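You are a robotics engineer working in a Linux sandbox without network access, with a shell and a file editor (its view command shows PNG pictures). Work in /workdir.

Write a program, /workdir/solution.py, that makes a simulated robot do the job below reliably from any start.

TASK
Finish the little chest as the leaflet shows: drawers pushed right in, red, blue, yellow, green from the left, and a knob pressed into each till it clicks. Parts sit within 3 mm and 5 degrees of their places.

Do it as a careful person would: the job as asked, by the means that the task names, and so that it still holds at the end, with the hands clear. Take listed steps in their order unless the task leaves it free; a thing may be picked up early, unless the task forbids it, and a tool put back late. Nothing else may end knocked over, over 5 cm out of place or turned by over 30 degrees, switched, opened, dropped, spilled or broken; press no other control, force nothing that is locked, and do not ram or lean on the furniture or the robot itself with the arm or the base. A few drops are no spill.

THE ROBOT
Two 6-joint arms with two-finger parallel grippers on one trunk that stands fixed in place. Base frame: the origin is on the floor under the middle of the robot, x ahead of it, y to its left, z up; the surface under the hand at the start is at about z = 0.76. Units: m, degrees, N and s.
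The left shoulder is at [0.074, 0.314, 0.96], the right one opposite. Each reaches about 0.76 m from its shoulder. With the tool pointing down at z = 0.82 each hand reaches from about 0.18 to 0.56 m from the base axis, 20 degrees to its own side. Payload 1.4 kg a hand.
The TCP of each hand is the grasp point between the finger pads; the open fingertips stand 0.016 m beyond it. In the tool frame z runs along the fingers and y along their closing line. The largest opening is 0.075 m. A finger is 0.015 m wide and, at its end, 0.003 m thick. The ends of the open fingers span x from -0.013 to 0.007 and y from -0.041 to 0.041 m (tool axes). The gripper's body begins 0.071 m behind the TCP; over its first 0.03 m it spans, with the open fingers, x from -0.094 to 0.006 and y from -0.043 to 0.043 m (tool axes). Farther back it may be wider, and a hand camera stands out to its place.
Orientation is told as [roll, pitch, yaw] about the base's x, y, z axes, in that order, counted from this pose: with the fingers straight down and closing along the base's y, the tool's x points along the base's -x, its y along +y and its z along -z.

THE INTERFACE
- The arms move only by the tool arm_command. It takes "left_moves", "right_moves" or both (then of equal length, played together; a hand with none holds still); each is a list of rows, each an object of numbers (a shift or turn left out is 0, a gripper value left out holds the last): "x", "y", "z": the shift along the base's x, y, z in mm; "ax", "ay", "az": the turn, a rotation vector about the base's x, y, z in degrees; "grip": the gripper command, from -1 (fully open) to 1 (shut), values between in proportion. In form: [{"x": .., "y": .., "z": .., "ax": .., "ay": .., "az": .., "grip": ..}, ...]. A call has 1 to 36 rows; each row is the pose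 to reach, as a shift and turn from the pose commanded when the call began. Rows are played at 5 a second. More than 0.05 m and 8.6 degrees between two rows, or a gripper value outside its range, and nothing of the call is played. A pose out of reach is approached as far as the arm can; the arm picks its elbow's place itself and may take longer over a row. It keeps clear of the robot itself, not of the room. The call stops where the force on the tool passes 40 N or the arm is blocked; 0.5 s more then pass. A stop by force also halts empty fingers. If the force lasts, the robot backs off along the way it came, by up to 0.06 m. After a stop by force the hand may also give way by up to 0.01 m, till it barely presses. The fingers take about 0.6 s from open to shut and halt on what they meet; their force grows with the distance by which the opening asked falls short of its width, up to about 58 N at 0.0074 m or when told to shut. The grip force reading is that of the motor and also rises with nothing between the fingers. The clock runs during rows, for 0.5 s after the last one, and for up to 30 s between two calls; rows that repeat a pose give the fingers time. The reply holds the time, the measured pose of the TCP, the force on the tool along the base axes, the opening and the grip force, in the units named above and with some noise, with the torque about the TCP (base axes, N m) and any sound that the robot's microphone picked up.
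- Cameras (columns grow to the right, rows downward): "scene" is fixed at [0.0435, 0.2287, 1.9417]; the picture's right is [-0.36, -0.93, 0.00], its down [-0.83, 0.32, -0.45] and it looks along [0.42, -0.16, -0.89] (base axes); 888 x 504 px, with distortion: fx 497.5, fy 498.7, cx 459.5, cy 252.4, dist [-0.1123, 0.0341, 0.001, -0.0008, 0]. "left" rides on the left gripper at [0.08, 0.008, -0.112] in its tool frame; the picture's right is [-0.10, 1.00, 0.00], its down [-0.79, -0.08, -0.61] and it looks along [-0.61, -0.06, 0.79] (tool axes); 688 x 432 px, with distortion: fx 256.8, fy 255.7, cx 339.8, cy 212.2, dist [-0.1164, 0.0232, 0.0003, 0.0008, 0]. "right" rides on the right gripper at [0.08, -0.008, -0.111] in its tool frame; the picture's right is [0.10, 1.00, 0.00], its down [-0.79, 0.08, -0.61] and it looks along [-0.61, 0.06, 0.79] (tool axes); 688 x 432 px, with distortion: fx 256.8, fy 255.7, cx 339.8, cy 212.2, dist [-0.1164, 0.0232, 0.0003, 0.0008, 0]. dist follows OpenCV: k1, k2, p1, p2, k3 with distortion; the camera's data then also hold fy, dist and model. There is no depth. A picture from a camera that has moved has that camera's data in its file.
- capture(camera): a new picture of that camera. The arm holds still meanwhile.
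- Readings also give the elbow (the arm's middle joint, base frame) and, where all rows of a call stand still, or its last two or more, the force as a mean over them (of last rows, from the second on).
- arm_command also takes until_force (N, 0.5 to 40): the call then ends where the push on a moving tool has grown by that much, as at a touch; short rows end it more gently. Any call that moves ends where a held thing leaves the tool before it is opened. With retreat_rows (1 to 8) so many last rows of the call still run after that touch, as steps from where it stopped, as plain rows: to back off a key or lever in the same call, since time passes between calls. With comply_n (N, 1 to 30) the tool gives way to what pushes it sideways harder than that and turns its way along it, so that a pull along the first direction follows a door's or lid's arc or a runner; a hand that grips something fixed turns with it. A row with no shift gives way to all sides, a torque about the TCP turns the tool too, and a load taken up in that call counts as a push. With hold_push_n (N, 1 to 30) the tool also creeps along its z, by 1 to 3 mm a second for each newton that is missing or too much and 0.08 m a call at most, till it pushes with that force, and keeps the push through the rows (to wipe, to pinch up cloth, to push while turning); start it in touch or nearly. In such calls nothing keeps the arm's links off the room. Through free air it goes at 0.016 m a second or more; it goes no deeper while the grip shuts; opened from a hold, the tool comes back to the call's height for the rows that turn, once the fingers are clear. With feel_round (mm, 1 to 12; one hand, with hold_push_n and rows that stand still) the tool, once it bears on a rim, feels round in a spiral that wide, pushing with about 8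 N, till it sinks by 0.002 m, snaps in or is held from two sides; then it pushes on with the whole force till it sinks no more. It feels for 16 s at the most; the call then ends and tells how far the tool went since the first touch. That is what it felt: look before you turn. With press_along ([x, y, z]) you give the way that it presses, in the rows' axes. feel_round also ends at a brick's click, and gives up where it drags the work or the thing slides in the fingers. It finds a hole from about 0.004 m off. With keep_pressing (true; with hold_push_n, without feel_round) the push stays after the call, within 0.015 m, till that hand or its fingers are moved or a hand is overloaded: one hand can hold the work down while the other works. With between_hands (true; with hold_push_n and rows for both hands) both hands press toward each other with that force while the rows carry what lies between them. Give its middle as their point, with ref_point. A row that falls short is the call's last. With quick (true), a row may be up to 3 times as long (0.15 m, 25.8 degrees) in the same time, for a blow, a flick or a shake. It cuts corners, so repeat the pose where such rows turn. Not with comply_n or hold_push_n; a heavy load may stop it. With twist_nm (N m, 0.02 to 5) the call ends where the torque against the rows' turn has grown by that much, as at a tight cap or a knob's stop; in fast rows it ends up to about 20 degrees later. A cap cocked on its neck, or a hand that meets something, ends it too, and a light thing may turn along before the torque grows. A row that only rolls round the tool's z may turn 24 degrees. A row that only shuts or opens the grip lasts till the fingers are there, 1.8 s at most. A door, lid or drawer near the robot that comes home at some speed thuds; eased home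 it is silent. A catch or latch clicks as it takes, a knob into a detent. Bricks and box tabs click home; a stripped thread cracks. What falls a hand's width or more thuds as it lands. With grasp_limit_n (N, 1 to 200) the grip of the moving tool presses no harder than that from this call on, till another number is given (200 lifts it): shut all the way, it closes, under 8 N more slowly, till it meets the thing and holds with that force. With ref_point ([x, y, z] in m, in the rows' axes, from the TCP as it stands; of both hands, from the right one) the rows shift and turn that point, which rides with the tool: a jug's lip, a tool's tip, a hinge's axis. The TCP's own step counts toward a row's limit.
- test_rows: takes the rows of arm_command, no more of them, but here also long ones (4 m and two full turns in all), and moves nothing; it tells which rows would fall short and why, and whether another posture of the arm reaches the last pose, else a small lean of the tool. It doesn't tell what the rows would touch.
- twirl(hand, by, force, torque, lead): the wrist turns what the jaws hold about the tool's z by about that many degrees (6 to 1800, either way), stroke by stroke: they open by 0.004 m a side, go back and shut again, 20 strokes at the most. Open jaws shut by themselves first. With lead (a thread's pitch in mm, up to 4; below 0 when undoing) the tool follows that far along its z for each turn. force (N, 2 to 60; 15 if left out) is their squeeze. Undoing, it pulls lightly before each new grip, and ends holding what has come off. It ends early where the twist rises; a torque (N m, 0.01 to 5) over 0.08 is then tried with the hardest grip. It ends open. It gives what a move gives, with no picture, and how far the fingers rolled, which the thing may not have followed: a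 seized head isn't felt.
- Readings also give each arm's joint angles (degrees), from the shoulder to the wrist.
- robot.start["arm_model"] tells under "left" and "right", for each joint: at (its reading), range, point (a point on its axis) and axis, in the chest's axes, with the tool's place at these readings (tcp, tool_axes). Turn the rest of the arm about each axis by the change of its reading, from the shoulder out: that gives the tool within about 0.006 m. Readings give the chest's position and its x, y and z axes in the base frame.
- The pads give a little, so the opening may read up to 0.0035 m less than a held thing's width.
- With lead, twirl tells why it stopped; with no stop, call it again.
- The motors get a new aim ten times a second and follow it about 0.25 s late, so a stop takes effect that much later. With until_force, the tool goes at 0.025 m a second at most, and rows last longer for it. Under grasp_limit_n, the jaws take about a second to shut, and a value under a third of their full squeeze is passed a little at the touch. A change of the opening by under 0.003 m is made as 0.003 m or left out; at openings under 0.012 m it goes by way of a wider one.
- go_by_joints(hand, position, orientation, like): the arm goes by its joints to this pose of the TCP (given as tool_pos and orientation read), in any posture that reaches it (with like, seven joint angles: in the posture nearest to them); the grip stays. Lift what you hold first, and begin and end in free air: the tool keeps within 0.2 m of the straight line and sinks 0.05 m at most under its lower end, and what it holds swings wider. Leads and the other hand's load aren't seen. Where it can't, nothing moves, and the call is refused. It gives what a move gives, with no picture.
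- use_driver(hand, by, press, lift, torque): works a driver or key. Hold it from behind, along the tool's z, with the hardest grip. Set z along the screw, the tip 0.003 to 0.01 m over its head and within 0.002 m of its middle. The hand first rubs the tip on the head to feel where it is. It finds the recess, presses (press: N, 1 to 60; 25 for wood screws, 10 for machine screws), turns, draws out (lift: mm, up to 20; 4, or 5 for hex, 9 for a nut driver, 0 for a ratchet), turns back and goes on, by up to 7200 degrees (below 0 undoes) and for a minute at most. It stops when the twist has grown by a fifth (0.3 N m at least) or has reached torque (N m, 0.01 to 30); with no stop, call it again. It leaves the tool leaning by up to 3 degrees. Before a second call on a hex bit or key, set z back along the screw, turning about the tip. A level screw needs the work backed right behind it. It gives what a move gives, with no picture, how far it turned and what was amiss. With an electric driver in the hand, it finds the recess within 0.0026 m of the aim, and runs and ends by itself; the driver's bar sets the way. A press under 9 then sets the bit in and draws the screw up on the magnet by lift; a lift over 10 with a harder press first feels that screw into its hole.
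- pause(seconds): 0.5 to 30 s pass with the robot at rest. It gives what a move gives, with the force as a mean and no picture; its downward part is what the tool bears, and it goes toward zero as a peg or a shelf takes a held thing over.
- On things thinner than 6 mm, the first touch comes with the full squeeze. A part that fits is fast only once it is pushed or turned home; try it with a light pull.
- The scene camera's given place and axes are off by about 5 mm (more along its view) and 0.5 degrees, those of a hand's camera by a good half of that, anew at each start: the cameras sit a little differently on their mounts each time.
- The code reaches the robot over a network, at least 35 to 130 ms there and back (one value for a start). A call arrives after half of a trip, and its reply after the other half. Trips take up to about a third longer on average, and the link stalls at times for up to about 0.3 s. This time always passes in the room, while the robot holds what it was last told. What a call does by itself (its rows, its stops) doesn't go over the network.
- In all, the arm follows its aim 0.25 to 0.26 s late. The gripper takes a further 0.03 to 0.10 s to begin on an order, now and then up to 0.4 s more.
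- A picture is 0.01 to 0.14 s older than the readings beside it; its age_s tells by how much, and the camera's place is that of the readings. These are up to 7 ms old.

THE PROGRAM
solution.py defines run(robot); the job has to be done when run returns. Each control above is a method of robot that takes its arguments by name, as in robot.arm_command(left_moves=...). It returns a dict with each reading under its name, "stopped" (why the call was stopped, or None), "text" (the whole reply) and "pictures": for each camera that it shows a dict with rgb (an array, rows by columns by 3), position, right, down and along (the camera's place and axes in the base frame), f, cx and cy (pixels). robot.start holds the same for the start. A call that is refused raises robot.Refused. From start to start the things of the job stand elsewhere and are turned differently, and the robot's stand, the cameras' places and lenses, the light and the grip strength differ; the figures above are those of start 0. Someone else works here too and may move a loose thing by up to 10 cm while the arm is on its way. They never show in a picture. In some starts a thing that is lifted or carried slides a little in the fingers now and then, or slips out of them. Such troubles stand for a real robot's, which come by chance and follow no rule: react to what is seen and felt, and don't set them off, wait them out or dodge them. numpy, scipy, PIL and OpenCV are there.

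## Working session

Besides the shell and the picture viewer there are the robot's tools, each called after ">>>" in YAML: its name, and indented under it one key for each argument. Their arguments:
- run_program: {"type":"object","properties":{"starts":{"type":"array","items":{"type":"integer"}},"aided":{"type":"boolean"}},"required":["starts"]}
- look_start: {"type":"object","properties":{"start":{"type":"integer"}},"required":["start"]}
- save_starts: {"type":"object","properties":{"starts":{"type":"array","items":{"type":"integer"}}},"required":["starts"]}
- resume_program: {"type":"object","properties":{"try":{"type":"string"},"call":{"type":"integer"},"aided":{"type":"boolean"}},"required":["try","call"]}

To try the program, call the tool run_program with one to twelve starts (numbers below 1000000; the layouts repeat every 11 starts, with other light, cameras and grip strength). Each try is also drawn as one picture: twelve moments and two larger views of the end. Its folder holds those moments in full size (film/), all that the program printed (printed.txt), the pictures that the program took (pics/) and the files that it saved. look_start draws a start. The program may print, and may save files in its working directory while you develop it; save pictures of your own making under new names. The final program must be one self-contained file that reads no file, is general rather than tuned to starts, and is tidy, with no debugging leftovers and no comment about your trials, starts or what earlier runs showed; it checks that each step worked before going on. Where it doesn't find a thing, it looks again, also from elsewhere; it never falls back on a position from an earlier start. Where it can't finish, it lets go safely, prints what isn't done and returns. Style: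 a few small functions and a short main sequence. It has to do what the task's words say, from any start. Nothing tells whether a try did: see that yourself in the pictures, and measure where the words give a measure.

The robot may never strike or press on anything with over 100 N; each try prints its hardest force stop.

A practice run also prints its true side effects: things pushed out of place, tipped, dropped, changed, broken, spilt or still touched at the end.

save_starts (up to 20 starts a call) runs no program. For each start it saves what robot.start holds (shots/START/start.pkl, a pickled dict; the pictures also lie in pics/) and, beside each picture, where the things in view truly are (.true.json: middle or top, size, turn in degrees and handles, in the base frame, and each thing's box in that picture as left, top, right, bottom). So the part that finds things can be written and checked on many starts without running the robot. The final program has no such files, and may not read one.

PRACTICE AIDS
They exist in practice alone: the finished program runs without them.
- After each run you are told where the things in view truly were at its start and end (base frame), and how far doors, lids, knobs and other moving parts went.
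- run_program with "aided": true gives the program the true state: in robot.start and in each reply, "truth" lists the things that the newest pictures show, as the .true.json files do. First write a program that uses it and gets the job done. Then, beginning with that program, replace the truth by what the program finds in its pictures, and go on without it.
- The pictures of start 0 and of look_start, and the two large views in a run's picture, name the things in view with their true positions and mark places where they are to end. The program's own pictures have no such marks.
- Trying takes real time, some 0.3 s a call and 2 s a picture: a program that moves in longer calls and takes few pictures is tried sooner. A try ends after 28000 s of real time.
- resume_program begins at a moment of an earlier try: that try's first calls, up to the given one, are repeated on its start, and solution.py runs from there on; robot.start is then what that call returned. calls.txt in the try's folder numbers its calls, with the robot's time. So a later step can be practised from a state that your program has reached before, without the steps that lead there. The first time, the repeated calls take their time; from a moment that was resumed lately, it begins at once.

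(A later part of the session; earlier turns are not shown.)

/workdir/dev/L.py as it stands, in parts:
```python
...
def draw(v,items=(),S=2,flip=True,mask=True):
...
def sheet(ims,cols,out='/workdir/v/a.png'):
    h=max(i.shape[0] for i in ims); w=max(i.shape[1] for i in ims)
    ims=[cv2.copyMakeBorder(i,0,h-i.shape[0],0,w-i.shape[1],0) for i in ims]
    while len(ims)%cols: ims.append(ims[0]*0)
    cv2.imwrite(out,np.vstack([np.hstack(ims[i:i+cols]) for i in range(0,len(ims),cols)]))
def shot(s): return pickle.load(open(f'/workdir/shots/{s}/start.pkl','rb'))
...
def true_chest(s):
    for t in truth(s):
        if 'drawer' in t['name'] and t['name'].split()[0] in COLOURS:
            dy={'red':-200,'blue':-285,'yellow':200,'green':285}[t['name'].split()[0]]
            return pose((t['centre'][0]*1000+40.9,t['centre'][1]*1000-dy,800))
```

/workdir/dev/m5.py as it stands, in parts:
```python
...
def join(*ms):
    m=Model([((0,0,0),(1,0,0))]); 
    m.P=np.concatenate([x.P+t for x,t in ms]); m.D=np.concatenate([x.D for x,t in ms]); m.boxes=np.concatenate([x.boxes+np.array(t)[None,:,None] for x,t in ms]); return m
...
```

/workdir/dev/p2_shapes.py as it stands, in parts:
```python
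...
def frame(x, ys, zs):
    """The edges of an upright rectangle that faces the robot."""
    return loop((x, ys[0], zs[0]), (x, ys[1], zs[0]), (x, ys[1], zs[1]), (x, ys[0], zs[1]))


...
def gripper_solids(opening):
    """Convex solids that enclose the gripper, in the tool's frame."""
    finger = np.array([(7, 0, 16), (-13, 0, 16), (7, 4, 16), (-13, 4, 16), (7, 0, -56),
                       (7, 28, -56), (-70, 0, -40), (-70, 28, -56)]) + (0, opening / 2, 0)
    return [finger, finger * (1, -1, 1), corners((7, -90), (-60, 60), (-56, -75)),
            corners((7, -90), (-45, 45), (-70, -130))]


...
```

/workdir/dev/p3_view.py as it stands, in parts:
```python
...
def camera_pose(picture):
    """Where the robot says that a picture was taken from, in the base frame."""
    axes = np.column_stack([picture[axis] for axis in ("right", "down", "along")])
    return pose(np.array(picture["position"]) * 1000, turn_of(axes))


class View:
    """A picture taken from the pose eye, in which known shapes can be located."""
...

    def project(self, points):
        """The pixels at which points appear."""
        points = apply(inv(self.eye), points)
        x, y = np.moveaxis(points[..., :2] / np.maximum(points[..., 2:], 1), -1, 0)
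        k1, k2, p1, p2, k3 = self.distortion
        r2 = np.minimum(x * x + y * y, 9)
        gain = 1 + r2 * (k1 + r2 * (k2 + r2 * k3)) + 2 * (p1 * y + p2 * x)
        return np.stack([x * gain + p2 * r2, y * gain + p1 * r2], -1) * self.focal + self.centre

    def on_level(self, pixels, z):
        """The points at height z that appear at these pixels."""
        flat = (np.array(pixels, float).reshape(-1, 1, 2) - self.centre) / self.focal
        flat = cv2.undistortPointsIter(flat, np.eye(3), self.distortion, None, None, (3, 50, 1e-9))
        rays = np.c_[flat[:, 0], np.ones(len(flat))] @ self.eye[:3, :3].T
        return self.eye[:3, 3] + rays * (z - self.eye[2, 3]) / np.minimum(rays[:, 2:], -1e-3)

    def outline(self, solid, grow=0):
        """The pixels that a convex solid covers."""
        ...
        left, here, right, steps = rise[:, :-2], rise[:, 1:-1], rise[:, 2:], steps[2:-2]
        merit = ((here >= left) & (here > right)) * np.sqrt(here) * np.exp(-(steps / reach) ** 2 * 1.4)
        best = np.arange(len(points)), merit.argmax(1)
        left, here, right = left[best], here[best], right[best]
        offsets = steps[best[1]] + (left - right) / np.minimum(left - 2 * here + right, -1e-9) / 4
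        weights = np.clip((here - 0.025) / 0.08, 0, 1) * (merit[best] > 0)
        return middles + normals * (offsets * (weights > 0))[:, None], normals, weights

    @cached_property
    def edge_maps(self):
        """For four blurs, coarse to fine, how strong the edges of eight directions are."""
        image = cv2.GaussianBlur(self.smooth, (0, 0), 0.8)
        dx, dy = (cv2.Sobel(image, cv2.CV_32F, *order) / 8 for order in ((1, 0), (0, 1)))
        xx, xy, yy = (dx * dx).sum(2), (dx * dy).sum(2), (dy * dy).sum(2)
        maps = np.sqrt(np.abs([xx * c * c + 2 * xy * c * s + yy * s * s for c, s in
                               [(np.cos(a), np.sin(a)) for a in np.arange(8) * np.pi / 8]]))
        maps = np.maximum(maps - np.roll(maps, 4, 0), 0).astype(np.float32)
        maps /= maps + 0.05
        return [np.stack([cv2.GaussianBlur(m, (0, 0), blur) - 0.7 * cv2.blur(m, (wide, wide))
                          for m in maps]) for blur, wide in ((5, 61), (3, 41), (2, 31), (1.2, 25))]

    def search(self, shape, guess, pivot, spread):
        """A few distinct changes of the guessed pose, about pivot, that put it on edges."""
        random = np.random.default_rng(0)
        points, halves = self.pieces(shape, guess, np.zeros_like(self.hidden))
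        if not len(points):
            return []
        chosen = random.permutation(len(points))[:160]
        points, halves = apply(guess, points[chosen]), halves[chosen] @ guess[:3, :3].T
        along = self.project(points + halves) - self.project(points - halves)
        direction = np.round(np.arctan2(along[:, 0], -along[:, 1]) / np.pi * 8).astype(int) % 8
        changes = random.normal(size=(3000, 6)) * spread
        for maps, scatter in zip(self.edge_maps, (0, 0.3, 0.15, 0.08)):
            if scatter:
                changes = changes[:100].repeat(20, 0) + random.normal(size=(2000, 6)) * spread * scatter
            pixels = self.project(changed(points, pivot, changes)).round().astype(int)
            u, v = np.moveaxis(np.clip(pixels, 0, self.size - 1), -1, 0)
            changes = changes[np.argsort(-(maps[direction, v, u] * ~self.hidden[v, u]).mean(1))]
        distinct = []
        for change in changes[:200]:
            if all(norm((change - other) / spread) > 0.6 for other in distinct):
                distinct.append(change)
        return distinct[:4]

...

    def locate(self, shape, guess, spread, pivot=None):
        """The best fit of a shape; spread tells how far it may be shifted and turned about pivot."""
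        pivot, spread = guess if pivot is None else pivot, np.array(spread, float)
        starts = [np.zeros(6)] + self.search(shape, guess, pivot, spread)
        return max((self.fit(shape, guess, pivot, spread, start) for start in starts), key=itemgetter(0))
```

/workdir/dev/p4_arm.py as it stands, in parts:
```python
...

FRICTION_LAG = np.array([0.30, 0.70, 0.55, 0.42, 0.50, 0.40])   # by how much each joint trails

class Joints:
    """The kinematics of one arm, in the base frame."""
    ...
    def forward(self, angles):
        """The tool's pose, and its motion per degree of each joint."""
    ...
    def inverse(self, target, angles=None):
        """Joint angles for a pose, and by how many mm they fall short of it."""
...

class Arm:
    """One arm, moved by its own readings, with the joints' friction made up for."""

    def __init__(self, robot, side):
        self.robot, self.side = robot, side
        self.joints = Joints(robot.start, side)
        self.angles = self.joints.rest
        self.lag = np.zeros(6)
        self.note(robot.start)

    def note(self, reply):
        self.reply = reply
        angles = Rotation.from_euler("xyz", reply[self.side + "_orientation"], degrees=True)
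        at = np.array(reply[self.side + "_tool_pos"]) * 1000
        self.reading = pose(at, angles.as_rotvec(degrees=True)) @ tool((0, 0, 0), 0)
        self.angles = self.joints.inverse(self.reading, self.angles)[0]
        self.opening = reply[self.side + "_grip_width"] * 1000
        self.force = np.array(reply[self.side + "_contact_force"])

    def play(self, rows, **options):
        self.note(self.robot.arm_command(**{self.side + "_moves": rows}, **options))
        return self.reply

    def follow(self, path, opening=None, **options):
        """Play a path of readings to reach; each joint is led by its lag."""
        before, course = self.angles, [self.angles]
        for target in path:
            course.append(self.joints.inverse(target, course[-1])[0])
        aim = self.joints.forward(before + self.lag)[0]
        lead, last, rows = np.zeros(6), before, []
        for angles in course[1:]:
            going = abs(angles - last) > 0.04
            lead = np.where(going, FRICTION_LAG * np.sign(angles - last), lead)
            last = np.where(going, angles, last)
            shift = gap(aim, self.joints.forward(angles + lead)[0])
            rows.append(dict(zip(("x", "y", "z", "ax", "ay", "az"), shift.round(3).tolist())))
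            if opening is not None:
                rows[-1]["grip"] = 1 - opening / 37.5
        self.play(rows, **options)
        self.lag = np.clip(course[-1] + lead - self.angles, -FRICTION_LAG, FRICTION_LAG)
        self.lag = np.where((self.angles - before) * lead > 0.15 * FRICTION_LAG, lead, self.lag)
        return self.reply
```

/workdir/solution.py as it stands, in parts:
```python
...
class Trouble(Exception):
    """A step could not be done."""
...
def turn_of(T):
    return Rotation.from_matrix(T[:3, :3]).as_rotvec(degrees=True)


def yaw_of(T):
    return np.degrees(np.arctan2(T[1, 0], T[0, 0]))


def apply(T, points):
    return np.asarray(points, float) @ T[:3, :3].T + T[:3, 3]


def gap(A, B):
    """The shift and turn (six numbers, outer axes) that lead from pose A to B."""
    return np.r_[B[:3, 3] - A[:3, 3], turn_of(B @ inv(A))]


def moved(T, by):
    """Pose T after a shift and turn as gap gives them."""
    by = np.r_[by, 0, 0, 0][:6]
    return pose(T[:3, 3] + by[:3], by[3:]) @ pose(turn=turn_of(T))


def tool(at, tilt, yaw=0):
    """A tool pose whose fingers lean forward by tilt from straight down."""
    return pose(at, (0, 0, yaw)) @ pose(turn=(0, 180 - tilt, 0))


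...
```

```bash
cd /workdir/dev; python - <<'EOF'
s=open('p4_arm.py').read()
s=s[:s.index('class Arm:')]
s=s.replace('FRICTION_LAG = np.array([0.30, 0.70, 0.55, 0.42, 0.50, 0.40])   # by how much each joint trails','FRICTION_LAG = np.array([0.21, 0.48, 0.38, 0.29, 0.35, 0.28])   # by how much each joint trails')
s+='''class Arm:
    """One arm. Its readings are off, so each look at the chest tells anew by how much."""

    def __init__(self, robot, side):
        self.robot, self.side, self.sign = robot, side, 1 if side == "left" else -1
        self.joints = Joints(robot.start, side)
        self.angles, self.lag = self.joints.rest, np.zeros(6)
        self.chest, self.offset, self.angles_seen = np.eye(4), np.zeros(6), None
        self.note(robot.start)
        picture = robot.start["pictures"][side]
        self.told_mount = inv(self.reading) @ camera_pose(picture)
        quality, T = View(picture, self.told_mount).locate(FINGERS, np.eye(4), [3] * 3 + [0.06] * 3)
        self.mount = inv(T) @ self.told_mount if quality > 0.3 else self.told_mount

    @property
    def pose(self):
        return moved(inv(self.chest) @ self.reading, self.offset)

    def note(self, reply):
        turn = Rotation.from_euler("xyz", reply[self.side + "_orientation"], degrees=True)
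        at = np.array(reply[self.side + "_tool_pos"]) * 1000
        self.reading = pose(at, turn.as_rotvec(degrees=True)) @ tool((0, 0, 0), 0)
        self.angles = self.joints.inverse(self.reading, self.angles)[0]
        self.opening = reply[self.side + "_grip_width"] * 1000

    def angles_for(self, target, near):
        return self.joints.inverse(self.chest @ moved(target, -self.offset), near)

    def reaches(self, target):
        """Whether the tool gets to a pose with the elbow still well bent."""
        angles, short = self.angles_for(target, self.joints.rest)
        return short < 0.5 and angles[2] > 35

    def play(self, rows, **options):
        reply = self.robot.arm_command(**{self.side + "_moves": rows}, **options)
        self.note(reply)
        return reply

    def grip(self, opening):
        self.play([{"grip": 1 - opening / 37.5}] * 2)

    def follow(self, path, opening=None, touching=False, **options):
        """Play a path of poses; each joint is led by as much as friction holds it back."""
        before = last = angles = self.angles
        aim = self.joints.forward(before + self.lag)[0]
        lead, rows = np.zeros(6), []
        for target in path:
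            angles = self.angles_for(target, angles)[0]
            going = abs(angles - last) > 0.06
            lead = np.where(going, FRICTION_LAG * np.sign(angles - last), lead)
            last = np.where(going, angles, last)
            shift = gap(aim, self.joints.forward(angles + lead)[0])
            rows.append(dict(zip(("x", "y", "z", "ax", "ay", "az"), shift.round(3).tolist())))
            if opening is not None:
                rows[-1]["grip"] = 1 - opening / 37.5
        reply = self.play(rows, **options)
        self.lag = angles + lead - self.angles
        if reply["stopped"]:
            self.lag = np.zeros(6)
        elif not touching:
            slid = (self.angles - before) * lead > 0.15 * FRICTION_LAG
            self.lag = np.where(slid, lead, np.clip(self.lag, -FRICTION_LAG, FRICTION_LAG))
        return reply

    def go(self, *targets, step=22, **options):
        """Move in straight lines through some poses; tells whether nothing stopped the arm."""
        path = [self.pose]
        for target in targets:
            start, way = path[-1], gap(path[-1], target)
            count = max(3, int(max(norm(way[:3]) / step, norm(way[3:]) / 4)) + 2)
            path += [moved(start, way * np.sin(np.pi / 2 * i / count) ** 2) for i in range(1, count + 1)]
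        calls = np.array_split(path[1:], (len(path) + 34) // 36)
        return not any(self.follow(part, **options)["stopped"] for part in calls)

    def look(self, load=None):
        """Take a picture and learn from it where the tool is; load is a solid in its frame."""
        picture = self.robot.capture(camera=self.side)["pictures"][self.side]
        self.reading = camera_pose(picture) @ inv(self.told_mount)
        view = View(picture, self.pose @ self.mount)
        for solid in gripper_solids(self.opening):
            view.hidden |= view.outline(apply(self.pose, solid), 3)
        bare = view.hidden.copy()
        if load is not None:
            view.hidden |= view.outline(apply(self.pose, load), 4)
        travel = 150 if self.angles_seen is None else min(60, norm(self.angles - self.angles_seen))
        spread = [2 + 0.07 * travel] * 3 + [0.5 + 0.02 * travel] * 3
        view.quality, T = view.locate(JIG, np.eye(4), spread, pose(self.pose[:3, 3]))
        if view.quality > 0.35:
            view.eye, self.angles_seen = inv(T) @ view.eye, self.angles
            self.offset = gap(inv(self.chest) @ self.reading, view.eye @ inv(self.mount))
        view.hidden = bare
        return view

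    def park(self):
        rest = tool((-90, 400 * self.sign, 140), 20)
        if norm(gap(self.pose, rest)[:3]) > 40:
            self.go(moved(self.pose, (0, 0, max(0, 120 - self.pose[2, 3]))), rest, opening=75)
'''
open('p4_arm.py','w').write(s)
s=open('p3_view.py').read()
s=s.replace('def search(self, shape, guess, pivot, spread):','def search(self, shape, guess, pivot, spread, within):')
s=s.replace('(maps[direction, v, u] * ~self.hidden[v, u])','(maps[direction, v, u] * within[v, u])')
s=s.replace('def locate(self, shape, guess, spread, pivot=None):','def locate(self, shape, guess, spread, pivot=None, within=True):')
s=s.replace('self.search(shape, guess, pivot, spread)','self.search(shape, guess, pivot, spread, within & ~self.hidden)')
s=s.replace('''    def project(self''','''    @cached_property
    def hsv(self):
        image = cv2.GaussianBlur(self.rgb, (0, 0), 0.7).astype(np.float32) / 255
        return cv2.cvtColor(image, cv2.COLOR_RGB2HSV).transpose(2, 0, 1)

    def project(self''')
open('p3_view.py','w').write(s)
EOF
cat > p5_find.py <<'EOF'


# ------------------------------------------------------------ finding things

# For each paint: its hue, how far that may be off, and its least saturation.
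PAINTS = {"red": (3, 14, 0.4), "blue": (215, 22, 0.25), "yellow": (48, 10, 0.52), "green": (138, 28, 0.3)}


def find_chest(picture):
    """The chest's pose in the base frame, or None."""
    view = View(picture, camera_pose(picture))
    guesses = [pose((x, y, BOARD_HEIGHT)) for x in (430, 510) for y in range(-160, 161, 80)]
    quality, T = max((view.locate(JIG, guess, (25, 25, 4, 0.5, 0.5, 5)) for guess in guesses),
                     key=itemgetter(0))
    return pose(T[:3, 3], (0, 0, yaw_of(T))) if quality > 0.4 else None


def painted(view, colour):
    hue, leeway, least = PAINTS[colour]
    hues, saturation, value = view.hsv
    return (abs((hues - hue + 180) % 360 - 180) < leeway) & (saturation > least) & (value > 0.06)


def fit_drawer(view, colour, guess, spread, pivot=None):
    """How well a drawer of this colour fits near a guessed pose, and its pose."""
    paint = painted(view, colour)
    near = cv2.dilate(paint.astype(np.uint8), np.ones((9, 9), np.uint8)) > 0
    quality, T = view.locate(DRAWER, guess, spread, guess @ pose((33, 0, 0)) if pivot is None else pivot, near)
    body = view.outline(apply(T, DRAWER_SOLID)) & ~view.hidden
    return quality * min(1, (paint & body).sum() / (0.6 * body.sum() + 1)), T


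def blobs(mask, most):
    """The middles of the largest patches of a mask."""
    mask = cv2.morphologyEx(mask.astype(np.uint8), cv2.MORPH_OPEN, np.ones((3, 3), np.uint8))
    _, _, stats, middles = cv2.connectedComponentsWithStats(mask)
    return middles[1:][np.argsort(-stats[1:, cv2.CC_STAT_AREA])[:most]]


def find_drawer(view, colour):
    """The pose of a drawer that stands on the board, or None."""
    fits = [(0.4, None)]
    for middle in blobs(painted(view, colour) & ~view.hidden, 3):
        x, y, _ = view.on_level(middle, 25)[0]
        if -150 < x < 110 and abs(y) < 380:
            for yaw in (0, 40, -40):
                guess = pose((x, y, 21), (0, 0, yaw)) @ pose((-33, 0, 0))
                fits.append(fit_drawer(view, colour, guess, (10, 10, 1, 0.5, 0.5, 12)))
    return max(fits, key=itemgetter(0))[1]
EOF
cat > p6_task.py <<'EOF'


# ------------------------------------------------------------------- drawers

DRAWER_GRASP = tool((6, 0, 4), 40)     # in the drawer's frame
LANE_X = -80                           # where a carried drawer's front passes along the chest


def level(T):
    return pose(T[:3, 3], (0, 0, yaw_of(T)))


def bay(colour, x=0.6):
    return pose((x, BAY_Y[colour], BAY_Z))


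def survey(arm, y):
    arm.go(tool((-110, y, 110), 35), opening=75)
    return arm.look()


def take_drawer(arm, colour, drawer):
    """Grasp a drawer by its sides; gives its pose in the tool's frame."""
    arm.go(moved(level(drawer) @ pose((-20, 0, 0)) @ DRAWER_GRASP, (0, 0, 45)), opening=70)
    for _ in range(5):
        view = arm.look()
        quality, seen = fit_drawer(view, colour, drawer, (4, 4, 1.5, 0.7, 0.7, 3))
        if quality < 0.4:
            raise Trouble("the %s drawer is not where it was" % colour)
        drawer = seen
        miss = gap(arm.pose, level(drawer) @ DRAWER_GRASP)
        if (abs(miss) < (4, 2.5, 3.5, 2, 3, 2)).all():
            break
        arm.go(level(drawer) @ DRAWER_GRASP)
    held = inv(arm.pose) @ drawer
    arm.grip(0)
    if not 48 < arm.opening < 58:
        raise Trouble("the fingers missed the %s drawer" % colour)
    return held


def see_held_drawer(arm, colour, held):
    view = arm.look(apply(held, DRAWER_SOLID))
    quality, T = fit_drawer(view, colour, arm.pose @ held, (3, 2, 3, 1.5, 3, 1.5), arm.pose)
    if quality < 0.35 or arm.opening < 45:
        raise Trouble("the %s drawer left the fingers" % colour)
    return inv(arm.pose) @ T


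def carry(arm, held, target):
    """Take a held drawer along the front of the chest."""
    start = arm.pose @ held
    lane = [pose((LANE_X, y, BAY_Z)) for y in (start[1, 3], target[1, 3])]
    arm.go(*[T @ inv(held) for T in (moved(start, (0, 0, BAY_Z - start[2, 3])), *lane)])


def insert_drawer(arm, colour, held):
    carry(arm, held, bay(colour))
    for _ in range(6):
        held = see_held_drawer(arm, colour, held)
        miss = gap(arm.pose @ held @ pose((66, 0, 0)), bay(colour, -7))
        if (abs(miss) < (3, 1.3, 1.3, 1.2, 2, 1.5)).all():
            break
        arm.go(bay(colour, -73) @ inv(held))
    arm.go(bay(colour, -36) @ inv(held), step=5, touching=True, until_force=20)
    held = see_held_drawer(arm, colour, held)
    depth = (arm.pose @ held)[0, 3]
    if depth < -48:
        raise Trouble("the %s drawer did not enter its bay" % colour)
    arm.grip(66)
    arm.go(moved(arm.pose, (-36, 0, 0)))
    return depth


def pusher(colour, x):
    """The tool's pose when the fingertips are at x before a drawer's middle."""
    return tool((x - 20.6, BAY_Y[colour], BAY_Z - 3), 55)


def push_drawer(arm, colour, depth):
    arm.go(pusher(colour, depth - 10), opening=24)
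    arm.look()
    arm.go(pusher(colour, depth - 4))
    arm.go(pusher(colour, 8), step=5, touching=True, until_force=20)
    arm.look()
    arm.go(pusher(colour, -25))
    arm.go(tool((-70, BAY_Y[colour], 70), 40), opening=75)
    return fit_drawer(arm.look(), colour, bay(colour), (4, 0.5, 0.5, 0.3, 0.3, 0.3))


def run(robot):
    arms = [Arm(robot, side) for side in ("left", "right")]
    chest = find_chest(robot.start["pictures"]["scene"])
    drawers = {}
    for arm in arms:
        arm.chest = chest
        arm.go(moved(arm.pose, (0, 0, 45)))
        view = survey(arm, 170 * arm.sign)
        for colour in COLOURS:
            found = find_drawer(view, colour) if colour not in drawers else None
            if found is not None and found[1, 3] * arm.sign > 0:
                drawers[colour] = found
        arm.park()
    for colour in COLOURS:
        able = [arm for arm in arms if arm.reaches(drawers[colour] @ DRAWER_GRASP) and arm.reaches(pusher(colour, 8))]
        arm = able[0]
        arms[1 - arms.index(arm)].park()
        held = take_drawer(arm, colour, drawers[colour])
        push_drawer(arm, colour, insert_drawer(arm, colour, held))
EOF
cat > zdev.py <<'EOF'


import pickle as _pk, time as _tm, traceback as _tb, re as _re
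np.set_printoptions(precision=1, suppress=True, linewidth=200)
_LOG = open('log.txt', 'w'); _N = {'call': 0, 'pic': 0}; _VIEWS = []
def _f(T): return '[%6.1f %6.1f %6.1f |%5.1f %5.1f %5.1f]' % (*T[:3, 3], *turn_of(T))
def _t(T):
    e = Rotation.from_matrix(T[:3, :3] @ tool((0, 0, 0), 0)[:3, :3].T).as_euler('xyz', degrees=True)
    return '[%6.1f %6.1f %6.1f |%5.1f %5.1f %5.1f]' % (*T[:3, 3], *e)
def log(*a): print(*a, file=_LOG, flush=True)
def _short(x):
    if isinstance(x, np.ndarray): return _f(x) if x.shape == (4, 4) else str(x) if x.size < 9 else 'arr'
    if isinstance(x, (tuple, list)): return '(' + ', '.join(map(_short, x)) + ')'
    if isinstance(x, Arm): return x.side
    if isinstance(x, (float, np.floating)): return '%.2f' % x
    return str(x) if isinstance(x, (str, int, bool, type(None), np.bool_)) else type(x).__name__
_play, _look, _locate, _follow, _vinit = Arm.play, Arm.look, View.locate, Arm.follow, View.__init__
def play(s, rows, **o):
    r = _play(s, rows, **o); _N['call'] += 1; s._r = r
    extra = [l for l in r['text'].split('\n') if not _re.match(r'(clock|left_|right_|chest |(left|right) joints allow)', l)]
    log('  #%d t%.0f %s n%d %s w%.1f F%s %s %s %s' % (_N['call'], r['clock'], s.side[0], len(rows), _t(s.pose), s.opening, np.array(r[s.side + '_contact_force']), {k: v for k, v in o.items()} or '', r['stopped'] or '', ' / '.join(extra)[:400]))
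    return r
def follow(s, path, *a, **o):
    r = _follow(s, path, *a, **o); log('      miss', gap(path[-1], s.pose)); return r
def vinit(s, picture, eye):
    _vinit(s, picture, eye); s._fits = []; s._pic = picture; s._id = len(_VIEWS); _VIEWS.append(s)
    for v in _VIEWS[:-3]: v.__dict__.pop('edge_maps', None); v.__dict__.pop('hsv', None)
def look(s, *a, **k):
    p0 = s.pose; v = _look(s, *a, **k); _N['call'] += 1
    v._fits = [('JIG', v.quality, np.eye(4))]; v._tool = s.pose; v._side = s.side
    log('  #%d view%d %s q%.2f %s moved by %s' % (_N['call'], v._id, s.side[0], v.quality, _t(s.pose), gap(p0, s.pose)))
    for t in v._pic.get('_truth', []): log('        truth', t)
    return v
def locate(s, shape, *a, **k):
    q, T = _locate(s, shape, *a, **k)
    s._fits.append(([n for n, x in globals().items() if x is shape][0], q, T)); return q, T
Arm.play, Arm.look, View.locate, Arm.follow, View.__init__ = play, look, locate, follow, vinit
def _wrap(name, quiet):
    f = globals()[name]
    def g(*a, **k):
        if not quiet: log('>', name, _short(a))
        try: r = f(*a, **k)
        except Trouble as e: log('!', name, e); raise
        if r is not None: log('    =' if quiet else '<', name, _short(r))
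        return r
    globals()[name] = g
for _n, _x in list(globals().items()):
    if type(_x) is type(log) and _n.split('_')[0] in ('fit', 'find', 'take', 'insert', 'push', 'press', 'see', 'put', 'carry', 'survey', 'search', 'check', 'mount', 'turn') and _n != 'turn_of':
        _wrap(_n, _n.split('_')[0] in ('fit', 'find', 'see'))
_run = run
class _Robot:
    def __init__(s, r): s.r = r
    def __getattr__(s, n): return getattr(s.r, n)
    def capture(s, camera):
        r = s.r.capture(camera=camera)
        if camera == 'scene': _N['call'] += 1
        r['pictures'][camera]['_things'] = r.get('truth')
        return r
def run(robot):
    t0 = _tm.process_time()
    try: _run(_Robot(robot))
    except Exception: log(_tb.format_exc()); print(_tb.format_exc()[-600:])
    log('cpu', _tm.process_time() - t0)
    for v in _VIEWS:
        _pk.dump(dict(pic=v._pic, eye=v.eye, hidden=np.packbits(v.hidden), fits=v._fits, tool=getattr(v, '_tool', None), side=getattr(v, '_side', None)), open('view%d.pkl' % v._id, 'wb'))
EOF
cat > mk.sh <<'EOF'
#!/bin/bash
cd /workdir/dev
if [ "$1" = final ]; then cat p[1-9]_*.py > ../solution.py; else cat p[1-9]_*.py $@ zdev.py > ../solution.py; fi
python -m py_compile ../solution.py && rm -rf ../__pycache__; wc -l ../solution.py
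EOF
chmod +x mk.sh; ./mk.sh
cat >> L.py <<'EOF'
def rundir(r): return sorted(glob.glob('/workdir/runs/%s*'%r))[-1]
def load(r,i):
    d=pickle.load(open(rundir(r)+'/view%d.pkl'%i,'rb')); v=View(d['pic'],d['eye'])
    v.hidden=np.unpackbits(d['hidden'])[:v.hidden.size].reshape(v.hidden.shape)>0; v.fits=d['fits']; v.tool=d['tool']; v.side=d['side']; v.things=d['pic'].get('_things'); return v
def show(r,ids,S=1.2,cols=2,crop=None,over=True):
    ims=[]
    for i in ids:
        v=load(r,i); best={}
        for n,q,T in v.fits:
            if n not in best or q>best[n][0]: best[n]=(q,T)
        im=draw(v,[(globals()[n],T) for n,(q,T) in best.items() if over],S,flip=v.side is not None,mask=False)
        if crop: im=im[int(crop[1]*S):int(crop[3]*S),int(crop[0]*S):int(crop[2]*S)].copy()
        cv2.putText(im,str(i),(5,22),0,.7,(0,0,255),2); ims.append(im)
    sheet(ims,cols)
EOF
cat > t3.py <<'EOF'
exec(open('/workdir/dev/L.py').read())
class R: pass
for s in range(11):
    r=R(); r.start=shot(s); arms=[Arm(r,x) for x in ('left','right')]; out=[]
    for a in arms: a.chest=true_chest(s)
    for c,y in zip(COLOURS,(-200,-285,200,285)):
        out.append(c+' '+' '.join('%s%3.0f/%3.0f'%(a.side[0],*[(lambda q,e:q[2] if e<.5 else -1)(*a.angles_for(T,a.joints.rest)) for T in (pose((-74,y,21))@DRAWER_GRASP,pusher(c,8))]) for a in arms))
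    print(s,true_chest(s)[:2,3],' | '.join(out))
print(arms[0].joints.low,arms[0].joints.high)
EOF
python t3.py
```

```text
679 ../solution.py
0 [458.9  80. ] red l 72/141 r132/ 52 | blue l -1/132 r143/ 80 | yellow l147/122 r -1/ 99 | green l145/108 r -1/114
1 [508.9 -20. ] red l -1/115 r133/ 82 | blue l -1/103 r135/ 99 | yellow l129/ 88 r -1/112 | green l135/ 68 r -1/122
2 [458.9  80. ] red l 72/141 r132/ 52 | blue l -1/132 r143/ 80 | yellow l147/122 r -1/ 99 | green l145/108 r -1/114
3 [458.9 -70. ] red l -1/116 r147/106 | blue l -1/101 r145/120 | yellow l133/ 83 r 67/131 | green l143/ 58 r -1/139
4 [ 458.9 -120. ] red l -1/104 r147/117 | blue l -1/ 87 r142/129 | yellow l125/ 63 r 86/138 | green l138/ -1 r 49/144
5 [ 508.9 -120. ] red l -1/ 94 r135/107 | blue l -1/ 76 r131/118 | yellow l115/ 49 r 76/127 | green l127/ -1 r 24/133
6 [508.9 -20. ] red l -1/116 r133/ 82 | blue l -1/103 r135/ 99 | yellow l129/ 88 r -1/112 | green l135/ 68 r -1/122
7 [458.9 -20. ] red l -1/126 r144/ 92 | blue l -1/113 r147/109 | yellow l140/ 98 r 37/122 | green l146/ 79 r -1/133
8 [458.9  30. ] red l 46/134 r139/ 76 | blue l -1/124 r146/ 96 | yellow l145/111 r -1/111 | green l147/ 95 r -1/124
9 [458.9 -20. ] red l -1/126 r144/ 92 | blue l -1/113 r147/109 | yellow l140/ 98 r 37/122 | green l146/ 79 r -1/133
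10 [458.9 -20. ] red l -1/126 r144/ 92 | blue l -1/113 r147/109 | yellow l140/ 98 r 37/122 | green l146/ 79 r -1/133
[-148.  -88.    2.  -88.    2. -118.] [173. 118. 175.  88. 178. 118.]
```

>>> run_program:
  starts: [7]
  aided: true

```text
start 7: the program ran to its end; ended at 156 s after 98 calls; force stops 0; side effects: ch green is still touched; picture: runs/007_start7/film.png
truly, at the start (base frame, m): red drawer middle [0.418, -0.22, 0.821], turned -90.0 degrees; blue drawer middle [0.418, -0.305, 0.821], turned -90.0 degrees; yellow drawer middle [0.418, 0.18, 0.821], turned -90.0 degrees; green drawer middle [0.418, 0.265, 0.821], turned -90.0 degrees; drawer knob middle [0.518, 0.255, 0.832], turned -90.0 degrees; drawer knob middle [0.518, 0.19, 0.832], turned -90.0 degrees; drawer knob middle [0.518, -0.23, 0.832], turned -90.0 degrees; drawer knob middle [0.518, -0.295, 0.832], turned -90.0 degrees; mixing cup middle [0.582, 0.358, 0.795], turned -90.0 degrees; paint cup middle [0.57, 0.45, 0.79], turned -90.0 degrees; drying box door middle [0.651, -0.226, 0.887], turned to 0.0 degrees (shut 0.0, open 110.0); drying box knob middle [0.644, -0.404, 0.84], turned to -35.0 degrees (shut -35.0, open 35.0); chest work board middle [0.455, -0.02, 0.805], turned -90.0 degrees; small chest middle [0.495, -0.02, 0.834], turned -90.0 degrees; bead bowl middle [0.7, 0.34, 0.783], turned -90.0 degrees; glue bowl middle [0.57, 0.565, 0.78], turned -90.0 degrees
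truly, at the end (base frame, m): red drawer middle [0.493, 0.071, 0.839], turned -90.0 degrees; blue drawer middle [0.493, 0.011, 0.839], turned -90.0 degrees; yellow drawer middle [0.493, -0.051, 0.839], turned -90.0 degrees; green drawer middle [0.426, -0.116, 0.843], turned -92.0 degrees; drawer knob middle [0.518, 0.254, 0.832], turned -87.0 degrees; drawer knob middle [0.518, 0.189, 0.832], turned -87.0 degrees; drawer knob middle [0.518, -0.231, 0.832], turned -87.0 degrees; drawer knob middle [0.518, -0.296, 0.832], turned -87.0 degrees; chest work board middle [0.455, -0.02, 0.805], turned -90.0 degrees; small chest middle [0.496, -0.02, 0.834], turned -90.0 degrees; drying box plug middle [0.57, -0.598, 0.92], turned -180.0 degrees; drying box door middle [0.651, -0.226, 0.887], turned to 0.0 degrees (shut 0.0, open 110.0); drying box knob middle [0.644, -0.404, 0.84], turned to -35.0 degrees (shut -35.0, open 35.0); drying box cord middle [0.622, -0.54, 0.791]
truly, parts that move: drying box door turns from 0 (shut) to 110 (open) degrees: 0 at the start, 0 to 0 on the way, 0 at the end; drying box knob turns from -35 (shut) to 35 (open) degrees: -35 at the start, -35 to -35 on the way, -35 at the end
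Traceback (most recent call last):
  File "solution.py", line 675, in run
    try: _run(_Robot(robot))
         ~~~~^^^^^^^^^^^^^^^
  File "solution.py", line 614, in run
    push_drawer(arm, colour, insert_drawer(arm, colour, held))
                             ~~~~~~~~~~~~~^^^^^^^^^^^^^^^^^^^
  File "solution.py", line 656, in g
    try: r = f(*a, **k)
             ~^^^^^^^^^
  File "solution.py", line 574, in insert_drawer
    raise Trouble("the %s drawer did not enter its bay" % colour)
<run_path>.Trouble: the green drawer did not enter its bay
```

```bash
cd /workdir; wc -l solution.py; grep -n "green" runs/007_start7/log.txt | head -3; sed -n '/> take_drawer (right, red/,/> take_drawer (right, blue/p' runs/007_start7/log.txt | cut -c1-190; echo ...; sed -n '/> insert_drawer (left, green/,$p' runs/007_start7/log.txt | cut -c1-260 | grep -v '^  File\|^    [a-z~ ]*[(~^]' 
```

```text
679 solution.py
202:> take_drawer (left, green, [ -73.8  285.4   21.3 |  0.0   0.2  -0.0])
213:> insert_drawer (left, green, [   5.9   -0.1   -2.1 |  0.1 -139.4   0.5])
252:! insert_drawer the green drawer did not enter its bay
> take_drawer (right, red, [ -73.6 -200.1   21.4 |  0.0   0.1   0.1])
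  #9 t27 r n11 [ -85.9 -200.3   71.6 |  0.3 -39.6   0.2] w70.0 F[-0.4 -0.2  2.6]   
      miss [ 1.8 -0.1  1.2  0.2  0.4  0.2]
  #10 view5 r q0.76 [ -85.7 -199.9   71.7 |  0.4 -39.3  -0.2] moved by [ 0.1  0.4  0.1  0.1  0.3 -0.2]
    = fit_drawer (0.94, [ -73.7 -200.1   21.5 |  0.0   0.5   0.1])
  #11 t29 r n4 [ -68.6 -201.4   24.6 | -0.1 -39.8  -0.1] w70.0 F[0.1 0.7 1.1]   
      miss [-0.9 -1.3 -0.8 -0.1  0.2 -0.3]
  #12 view6 r q0.73 [ -68.2 -199.8   24.7 |  0.0 -39.5   0.0] moved by [0.4 1.5 0.1 0.1 0.3 0.2]
    = fit_drawer (0.84, [ -73.5 -199.9   21.3 |  0.0   0.6   0.1])
  #13 t32 r n2 [ -68.5 -199.6   24.1 | -0.1 -39.7   0.4] w53.2 F[-0.7 -0.3  2.1]   
< take_drawer [   6.2   -0.1   -0.8 | -0.1 -139.9   0.0]
> insert_drawer (right, red, [   6.2   -0.1   -0.8 | -0.1 -139.9   0.0])
> carry (right, [   6.2   -0.1   -0.8 | -0.1 -139.9   0.0], [   0.6   91.8   39.0 |  0.0   0.0   0.0])
  #14 t36 r n21 [ -76.6   92.3   41.5 | -0.1 -39.8  -0.0] w53.2 F[-2.6 -4.9 -0.1]   
      miss [-1.9  0.5 -0.9 -0.1  0.3 -0.1]
  #15 view7 r q0.69 [ -71.0   86.6   40.4 | -1.7 -41.0   1.0] moved by [ 5.7 -5.8 -1.1 -1.2 -1.2 -0. ]
    = fit_drawer (0.88, [ -76.3   86.4   37.3 | -1.3  -0.8  -0.2])
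    = see_held_drawer [   6.0   -0.1   -1.2 |  0.1 -139.9  -0.0]
  #16 t38 r n3 [ -66.7   91.0   41.6 | -0.6 -40.2   0.4] w53.2 F[-3.8 -5.2  0. ]   
      miss [ 0.9 -1.  -0.3 -0.5 -0.1 -0.1]
  #17 view8 r q0.73 [ -68.3   92.3   41.6 | -0.6 -40.3   0.6] moved by [-1.6  1.3 -0.   0.  -0.1  0.2]
    = fit_drawer (0.87, [ -73.8   92.1   38.7 | -0.5  -0.1   0.1])
    = see_held_drawer [   6.1   -0.1   -1.3 |  0.1 -139.8  -0.1]
  #18 t42 r n9 [ -31.0   91.9   42.2 |  0.7 -40.3  -0.3] w53.2 F[-2.8 -3.9 -0.7] {'until_force': 20}  
      miss [-0.5 -0.1  0.3  0.4 -0.1  0. ]
  #19 view9 r q0.75 [ -32.4   92.3   42.3 |  0.9 -40.3  -0.5] moved by [-1.4  0.4  0.1  0.1 -0.  -0.1]
    = fit_drawer (0.81, [ -38.6   92.2   39.8 |  0.5   0.9  -0.3])
    = see_held_drawer [   6.3   -0.1   -2.0 |  0.3 -138.8  -0.4]
  #20 t44 r n2 [ -32.5   93.2   42.6 |  0.9 -40.4  -0.5] w66.3 F[-1.9 -3.5  0.4]   
  #21 t45 r n3 [ -68.5   93.0   38.9 |  1.2 -40.4  -0.7] w66.3 F[ 2.3  2.4 -0.8]   
      miss [ 0.  -0.2 -3.7  0.2 -0.  -0. ]
< insert_drawer -38.58
> push_drawer (right, red, -38.58)
  #22 t46 r n5 [ -69.4   90.7   36.3 | -0.2 -54.8   0.4] w23.5 F[ 0.9  1.2 -0.2]   
      miss [-0.3 -1.1  0.3 -0.1  0.2  0.2]
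  #23 view10 r q0.64 [ -70.2   89.7   37.3 | -1.0 -53.4   0.7] moved by [-0.8 -1.1  1.1 -0.5  1.4 -0.3]
  #24 t48 r n3 [ -61.5   91.4   40.1 |  0.4 -55.1  -0.6] w23.5 F[-0.9 -1.   1.9]   
      miss [ 1.7 -0.4  4.1  0.2 -0.1 -0.3]
  #25 t51 r n11 [ -17.7   95.1   33.1 | -0.2 -54.7   0.8] w23.5 F[-5.2 -3.7 -0.4] {'until_force': 20}  
      miss [-5.1  3.3 -2.9 -0.1  0.3  0.7]
  #26 view11 r q0.66 [ -16.7   96.1   32.6 | -0.3 -53.4   0.6] moved by [ 1.   1.  -0.5 -0.1  1.3 -0.4]
  #27 t53 r n3 [ -45.0   93.9   30.8 | -0.5 -54.6   0.8] w23.5 F[2.  2.5 0. ]   
      miss [ 0.6  2.1 -5.2 -0.3  0.4  0.4]
  #28 t55 r n5 [ -71.6   89.9   69.8 | -0.3 -40.4  -0.1] w75.0 F[-0.2  0.5 -1.2]   
      miss [-1.6 -1.9 -0.2 -0.2 -0.4 -0.3]
  #29 view12 r q0.74 [ -70.4   89.4   69.8 | -0.0 -42.5   0.2] moved by [ 1.2 -0.5  0.   0.2 -2.1  0.5]
    = fit_drawer (0.60, [   1.7   91.2   38.8 | -0.0  -0.1   0.1])
< push_drawer (0.60, [   1.7   91.2   38.8 | -0.0  -0.1   0.1])
> take_drawer (right, blue, [ -73.0 -285.5   21.0 | -0.2   0.3  -0.1])
...
> insert_drawer (left, green, [   5.9   -0.1   -2.1 |  0.1 -139.4   0.5])
> carry (left, [   5.9   -0.1   -2.1 |  0.1 -139.4   0.5], [   0.6  -91.8   39.0 |  0.0   0.0   0.0])
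  #84 t142 l n25 [ -72.6  -89.1   44.1 |  0.1 -40.7  -0.5] w53.2 F[-2.9  7.4  0. ]   
      miss [ 1.6  2.5  2.8  0.4 -0.  -0.4]
  #85 view34 l q0.72 [ -79.1  -91.5   39.2 | -1.4 -39.7   0.9] moved by [-6.5 -2.3 -4.9 -1.2  0.9  0.4]
    = fit_drawer (0.81, [ -85.2  -91.4   37.6 | -1.0   0.6  -0.4])
    = see_held_drawer [   5.7    0.2   -2.7 |  0.5 -139.7  -0.1]
  #86 t144 l n3 [ -68.1  -92.3   41.2 | -0.3 -40.3   0.7] w53.2 F[-1.9  2.6  0. ]   
      miss [-1.2 -0.4  0.6 -0.1  0.   0.1]
  #87 view35 l q0.75 [ -70.0  -94.8   41.4 | -0.4 -40.3   0.6] moved by [-1.9 -2.5  0.2 -0.1 -0.1 -0.2]
    = fit_drawer (0.81, [ -76.2  -94.7   39.9 | -0.3   0.3  -0.2])
    = see_held_drawer [   5.6    0.2   -2.9 |  0.6 -139.3  -0.2]
  #88 t146 l n3 [ -65.6  -92.6   40.9 | -0.4 -40.7   0.6] w53.2 F[ 2.4 -3.9 -0.1]   
      miss [ 1.3 -0.6  0.4 -0.3 -0.  -0.2]
  #89 view36 l q0.70 [ -65.7  -93.0   40.4 | -0.3 -40.6   0.6] moved by [-0.1 -0.4 -0.5  0.1  0.1  0. ]
    = fit_drawer (0.80, [ -72.3  -92.9   38.8 | -1.0  -1.7  -2.1])
    = see_held_drawer [   6.1    0.1   -3.2 |  2.6 -141.1  -2.1]
  #90 t148 l n3 [ -66.9  -90.8   40.4 |  1.2 -39.0   1.7] w53.2 F[-2.   4.  -0.9]   
      miss [-0.6  0.8  0.   0.1 -0.1  0. ]
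  #91 view37 l q0.75 [ -67.2  -91.2   40.0 |  1.2 -39.3   1.6] moved by [-0.3 -0.4 -0.4  0.  -0.3 -0.1]
    = fit_drawer (0.79, [ -73.8  -91.2   38.7 |  0.6   1.0   0.7])
    = see_held_drawer [   5.9    0.3   -3.2 |  2.0 -139.7  -1.1]
  #92 t150 l n3 [ -67.8  -92.3   35.5 |  1.1 -40.0   1.2] w53.2 F[ 3.9 -5.8 -0.8]   
      miss [-1.4 -0.4 -4.8  0.6  0.3  0.2]
  #93 view38 l q0.73 [ -66.0  -90.6   34.9 |  1.1 -39.9   1.4] moved by [ 1.8  1.6 -0.7 -0.   0.   0.2]
    = fit_drawer (0.82, [ -72.3  -90.6   33.4 |  0.8   0.4   1.0])
    = see_held_drawer [   5.8    0.2   -2.9 |  1.3 -139.7  -0.6]
  #94 t152 l n3 [ -66.7  -91.3   38.4 |  0.3 -40.1   0.7] w53.2 F[ 2.7 -6.4 -1.6]   
      miss [-0.   0.6 -2.1  0.2  0.2 -0.2]
  #95 view39 l q0.69 [ -66.9  -91.8   38.3 |  0.4 -39.9   0.7] moved by [-0.1 -0.5 -0.1  0.1  0.2  0. ]
    = fit_drawer (0.83, [ -73.1  -91.5   37.3 |  0.9   4.6   0.2])
    = see_held_drawer [   5.4    0.3   -3.2 |  1.2 -135.6   0.4]
  #96 t154 l n3 [ -66.0  -92.4   41.1 | -1.0 -44.6   1.5] w53.2 F[ 1.7 -2.3  0.4]   
      miss [ 0.8 -0.4  0.6 -0.  -0.2  0. ]
  #97 t156 l n9 [ -56.6  -93.5   43.1 |  1.5 -41.5  -2.4] w53.2 F[-10.4   3.4   2.6] {'until_force': 20}  
      miss [-26.8  -1.4   2.6   1.8   3.   -2.1]
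  #98 view40 l q0.75 [ -60.0  -95.5   43.7 |  1.4 -41.7  -2.8] moved by [-3.3 -2.   0.7 -0.1 -0.2 -0.5]
    = fit_drawer (0.80, [ -66.1  -95.0   42.6 |  1.9   2.8  -2.4])
    = see_held_drawer [   5.3    0.2   -3.2 |  1.0 -135.5   0.7]
! insert_drawer the green drawer did not enter its bay
Traceback (most recent call last):
<run_path>.Trouble: the green drawer did not enter its bay

cpu 33.039949203
```

View /workdir/runs/007_start7/film.png

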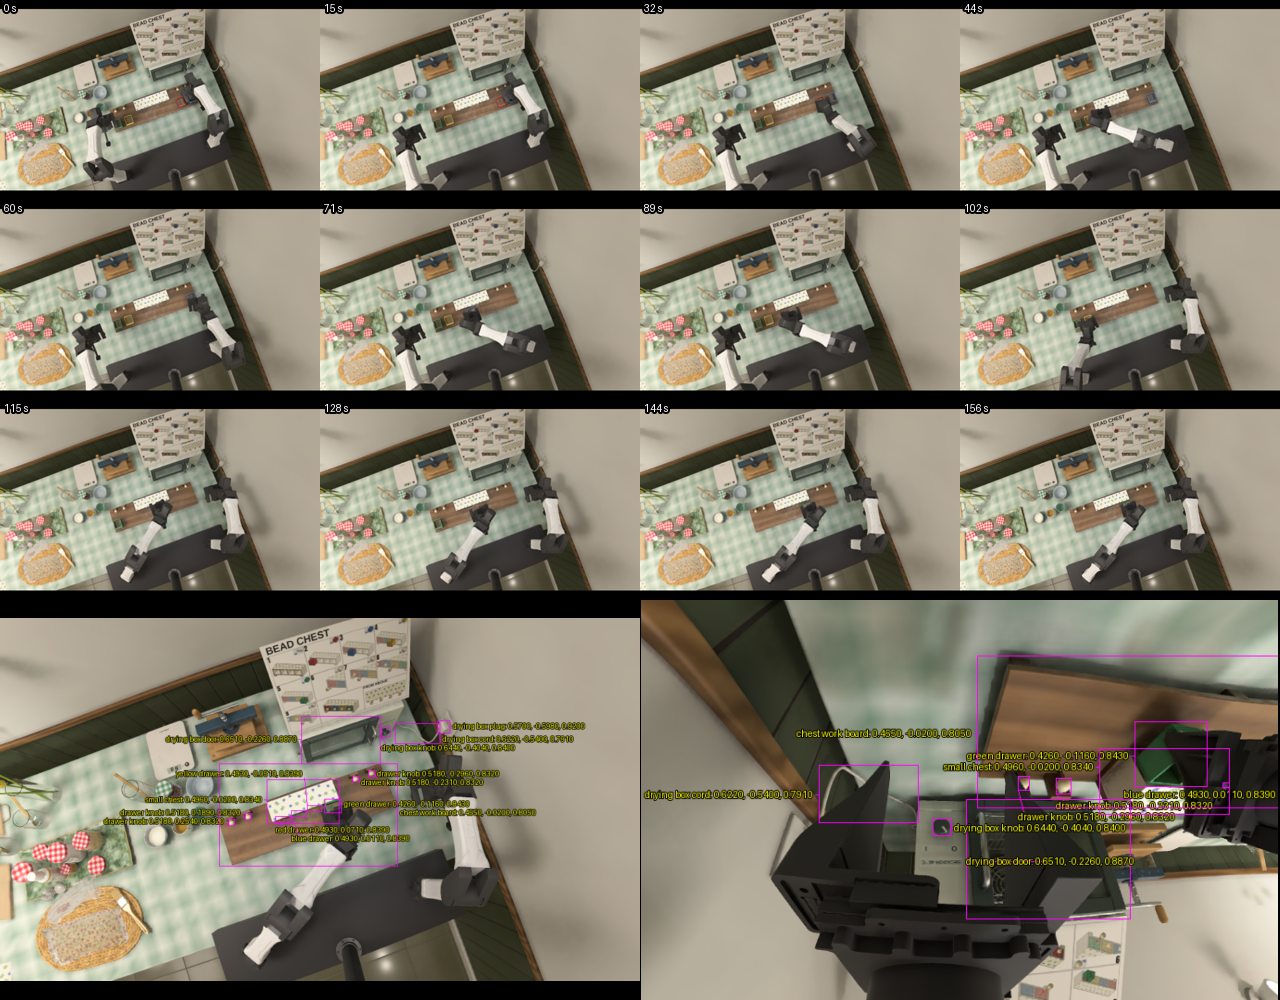

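```bash
cd /workdir/dev; python -c "
exec(open('L.py').read())
show('007',[7,10,36,39],4,2,crop=(240,130,460,340))"
```

```text
(no output)
```

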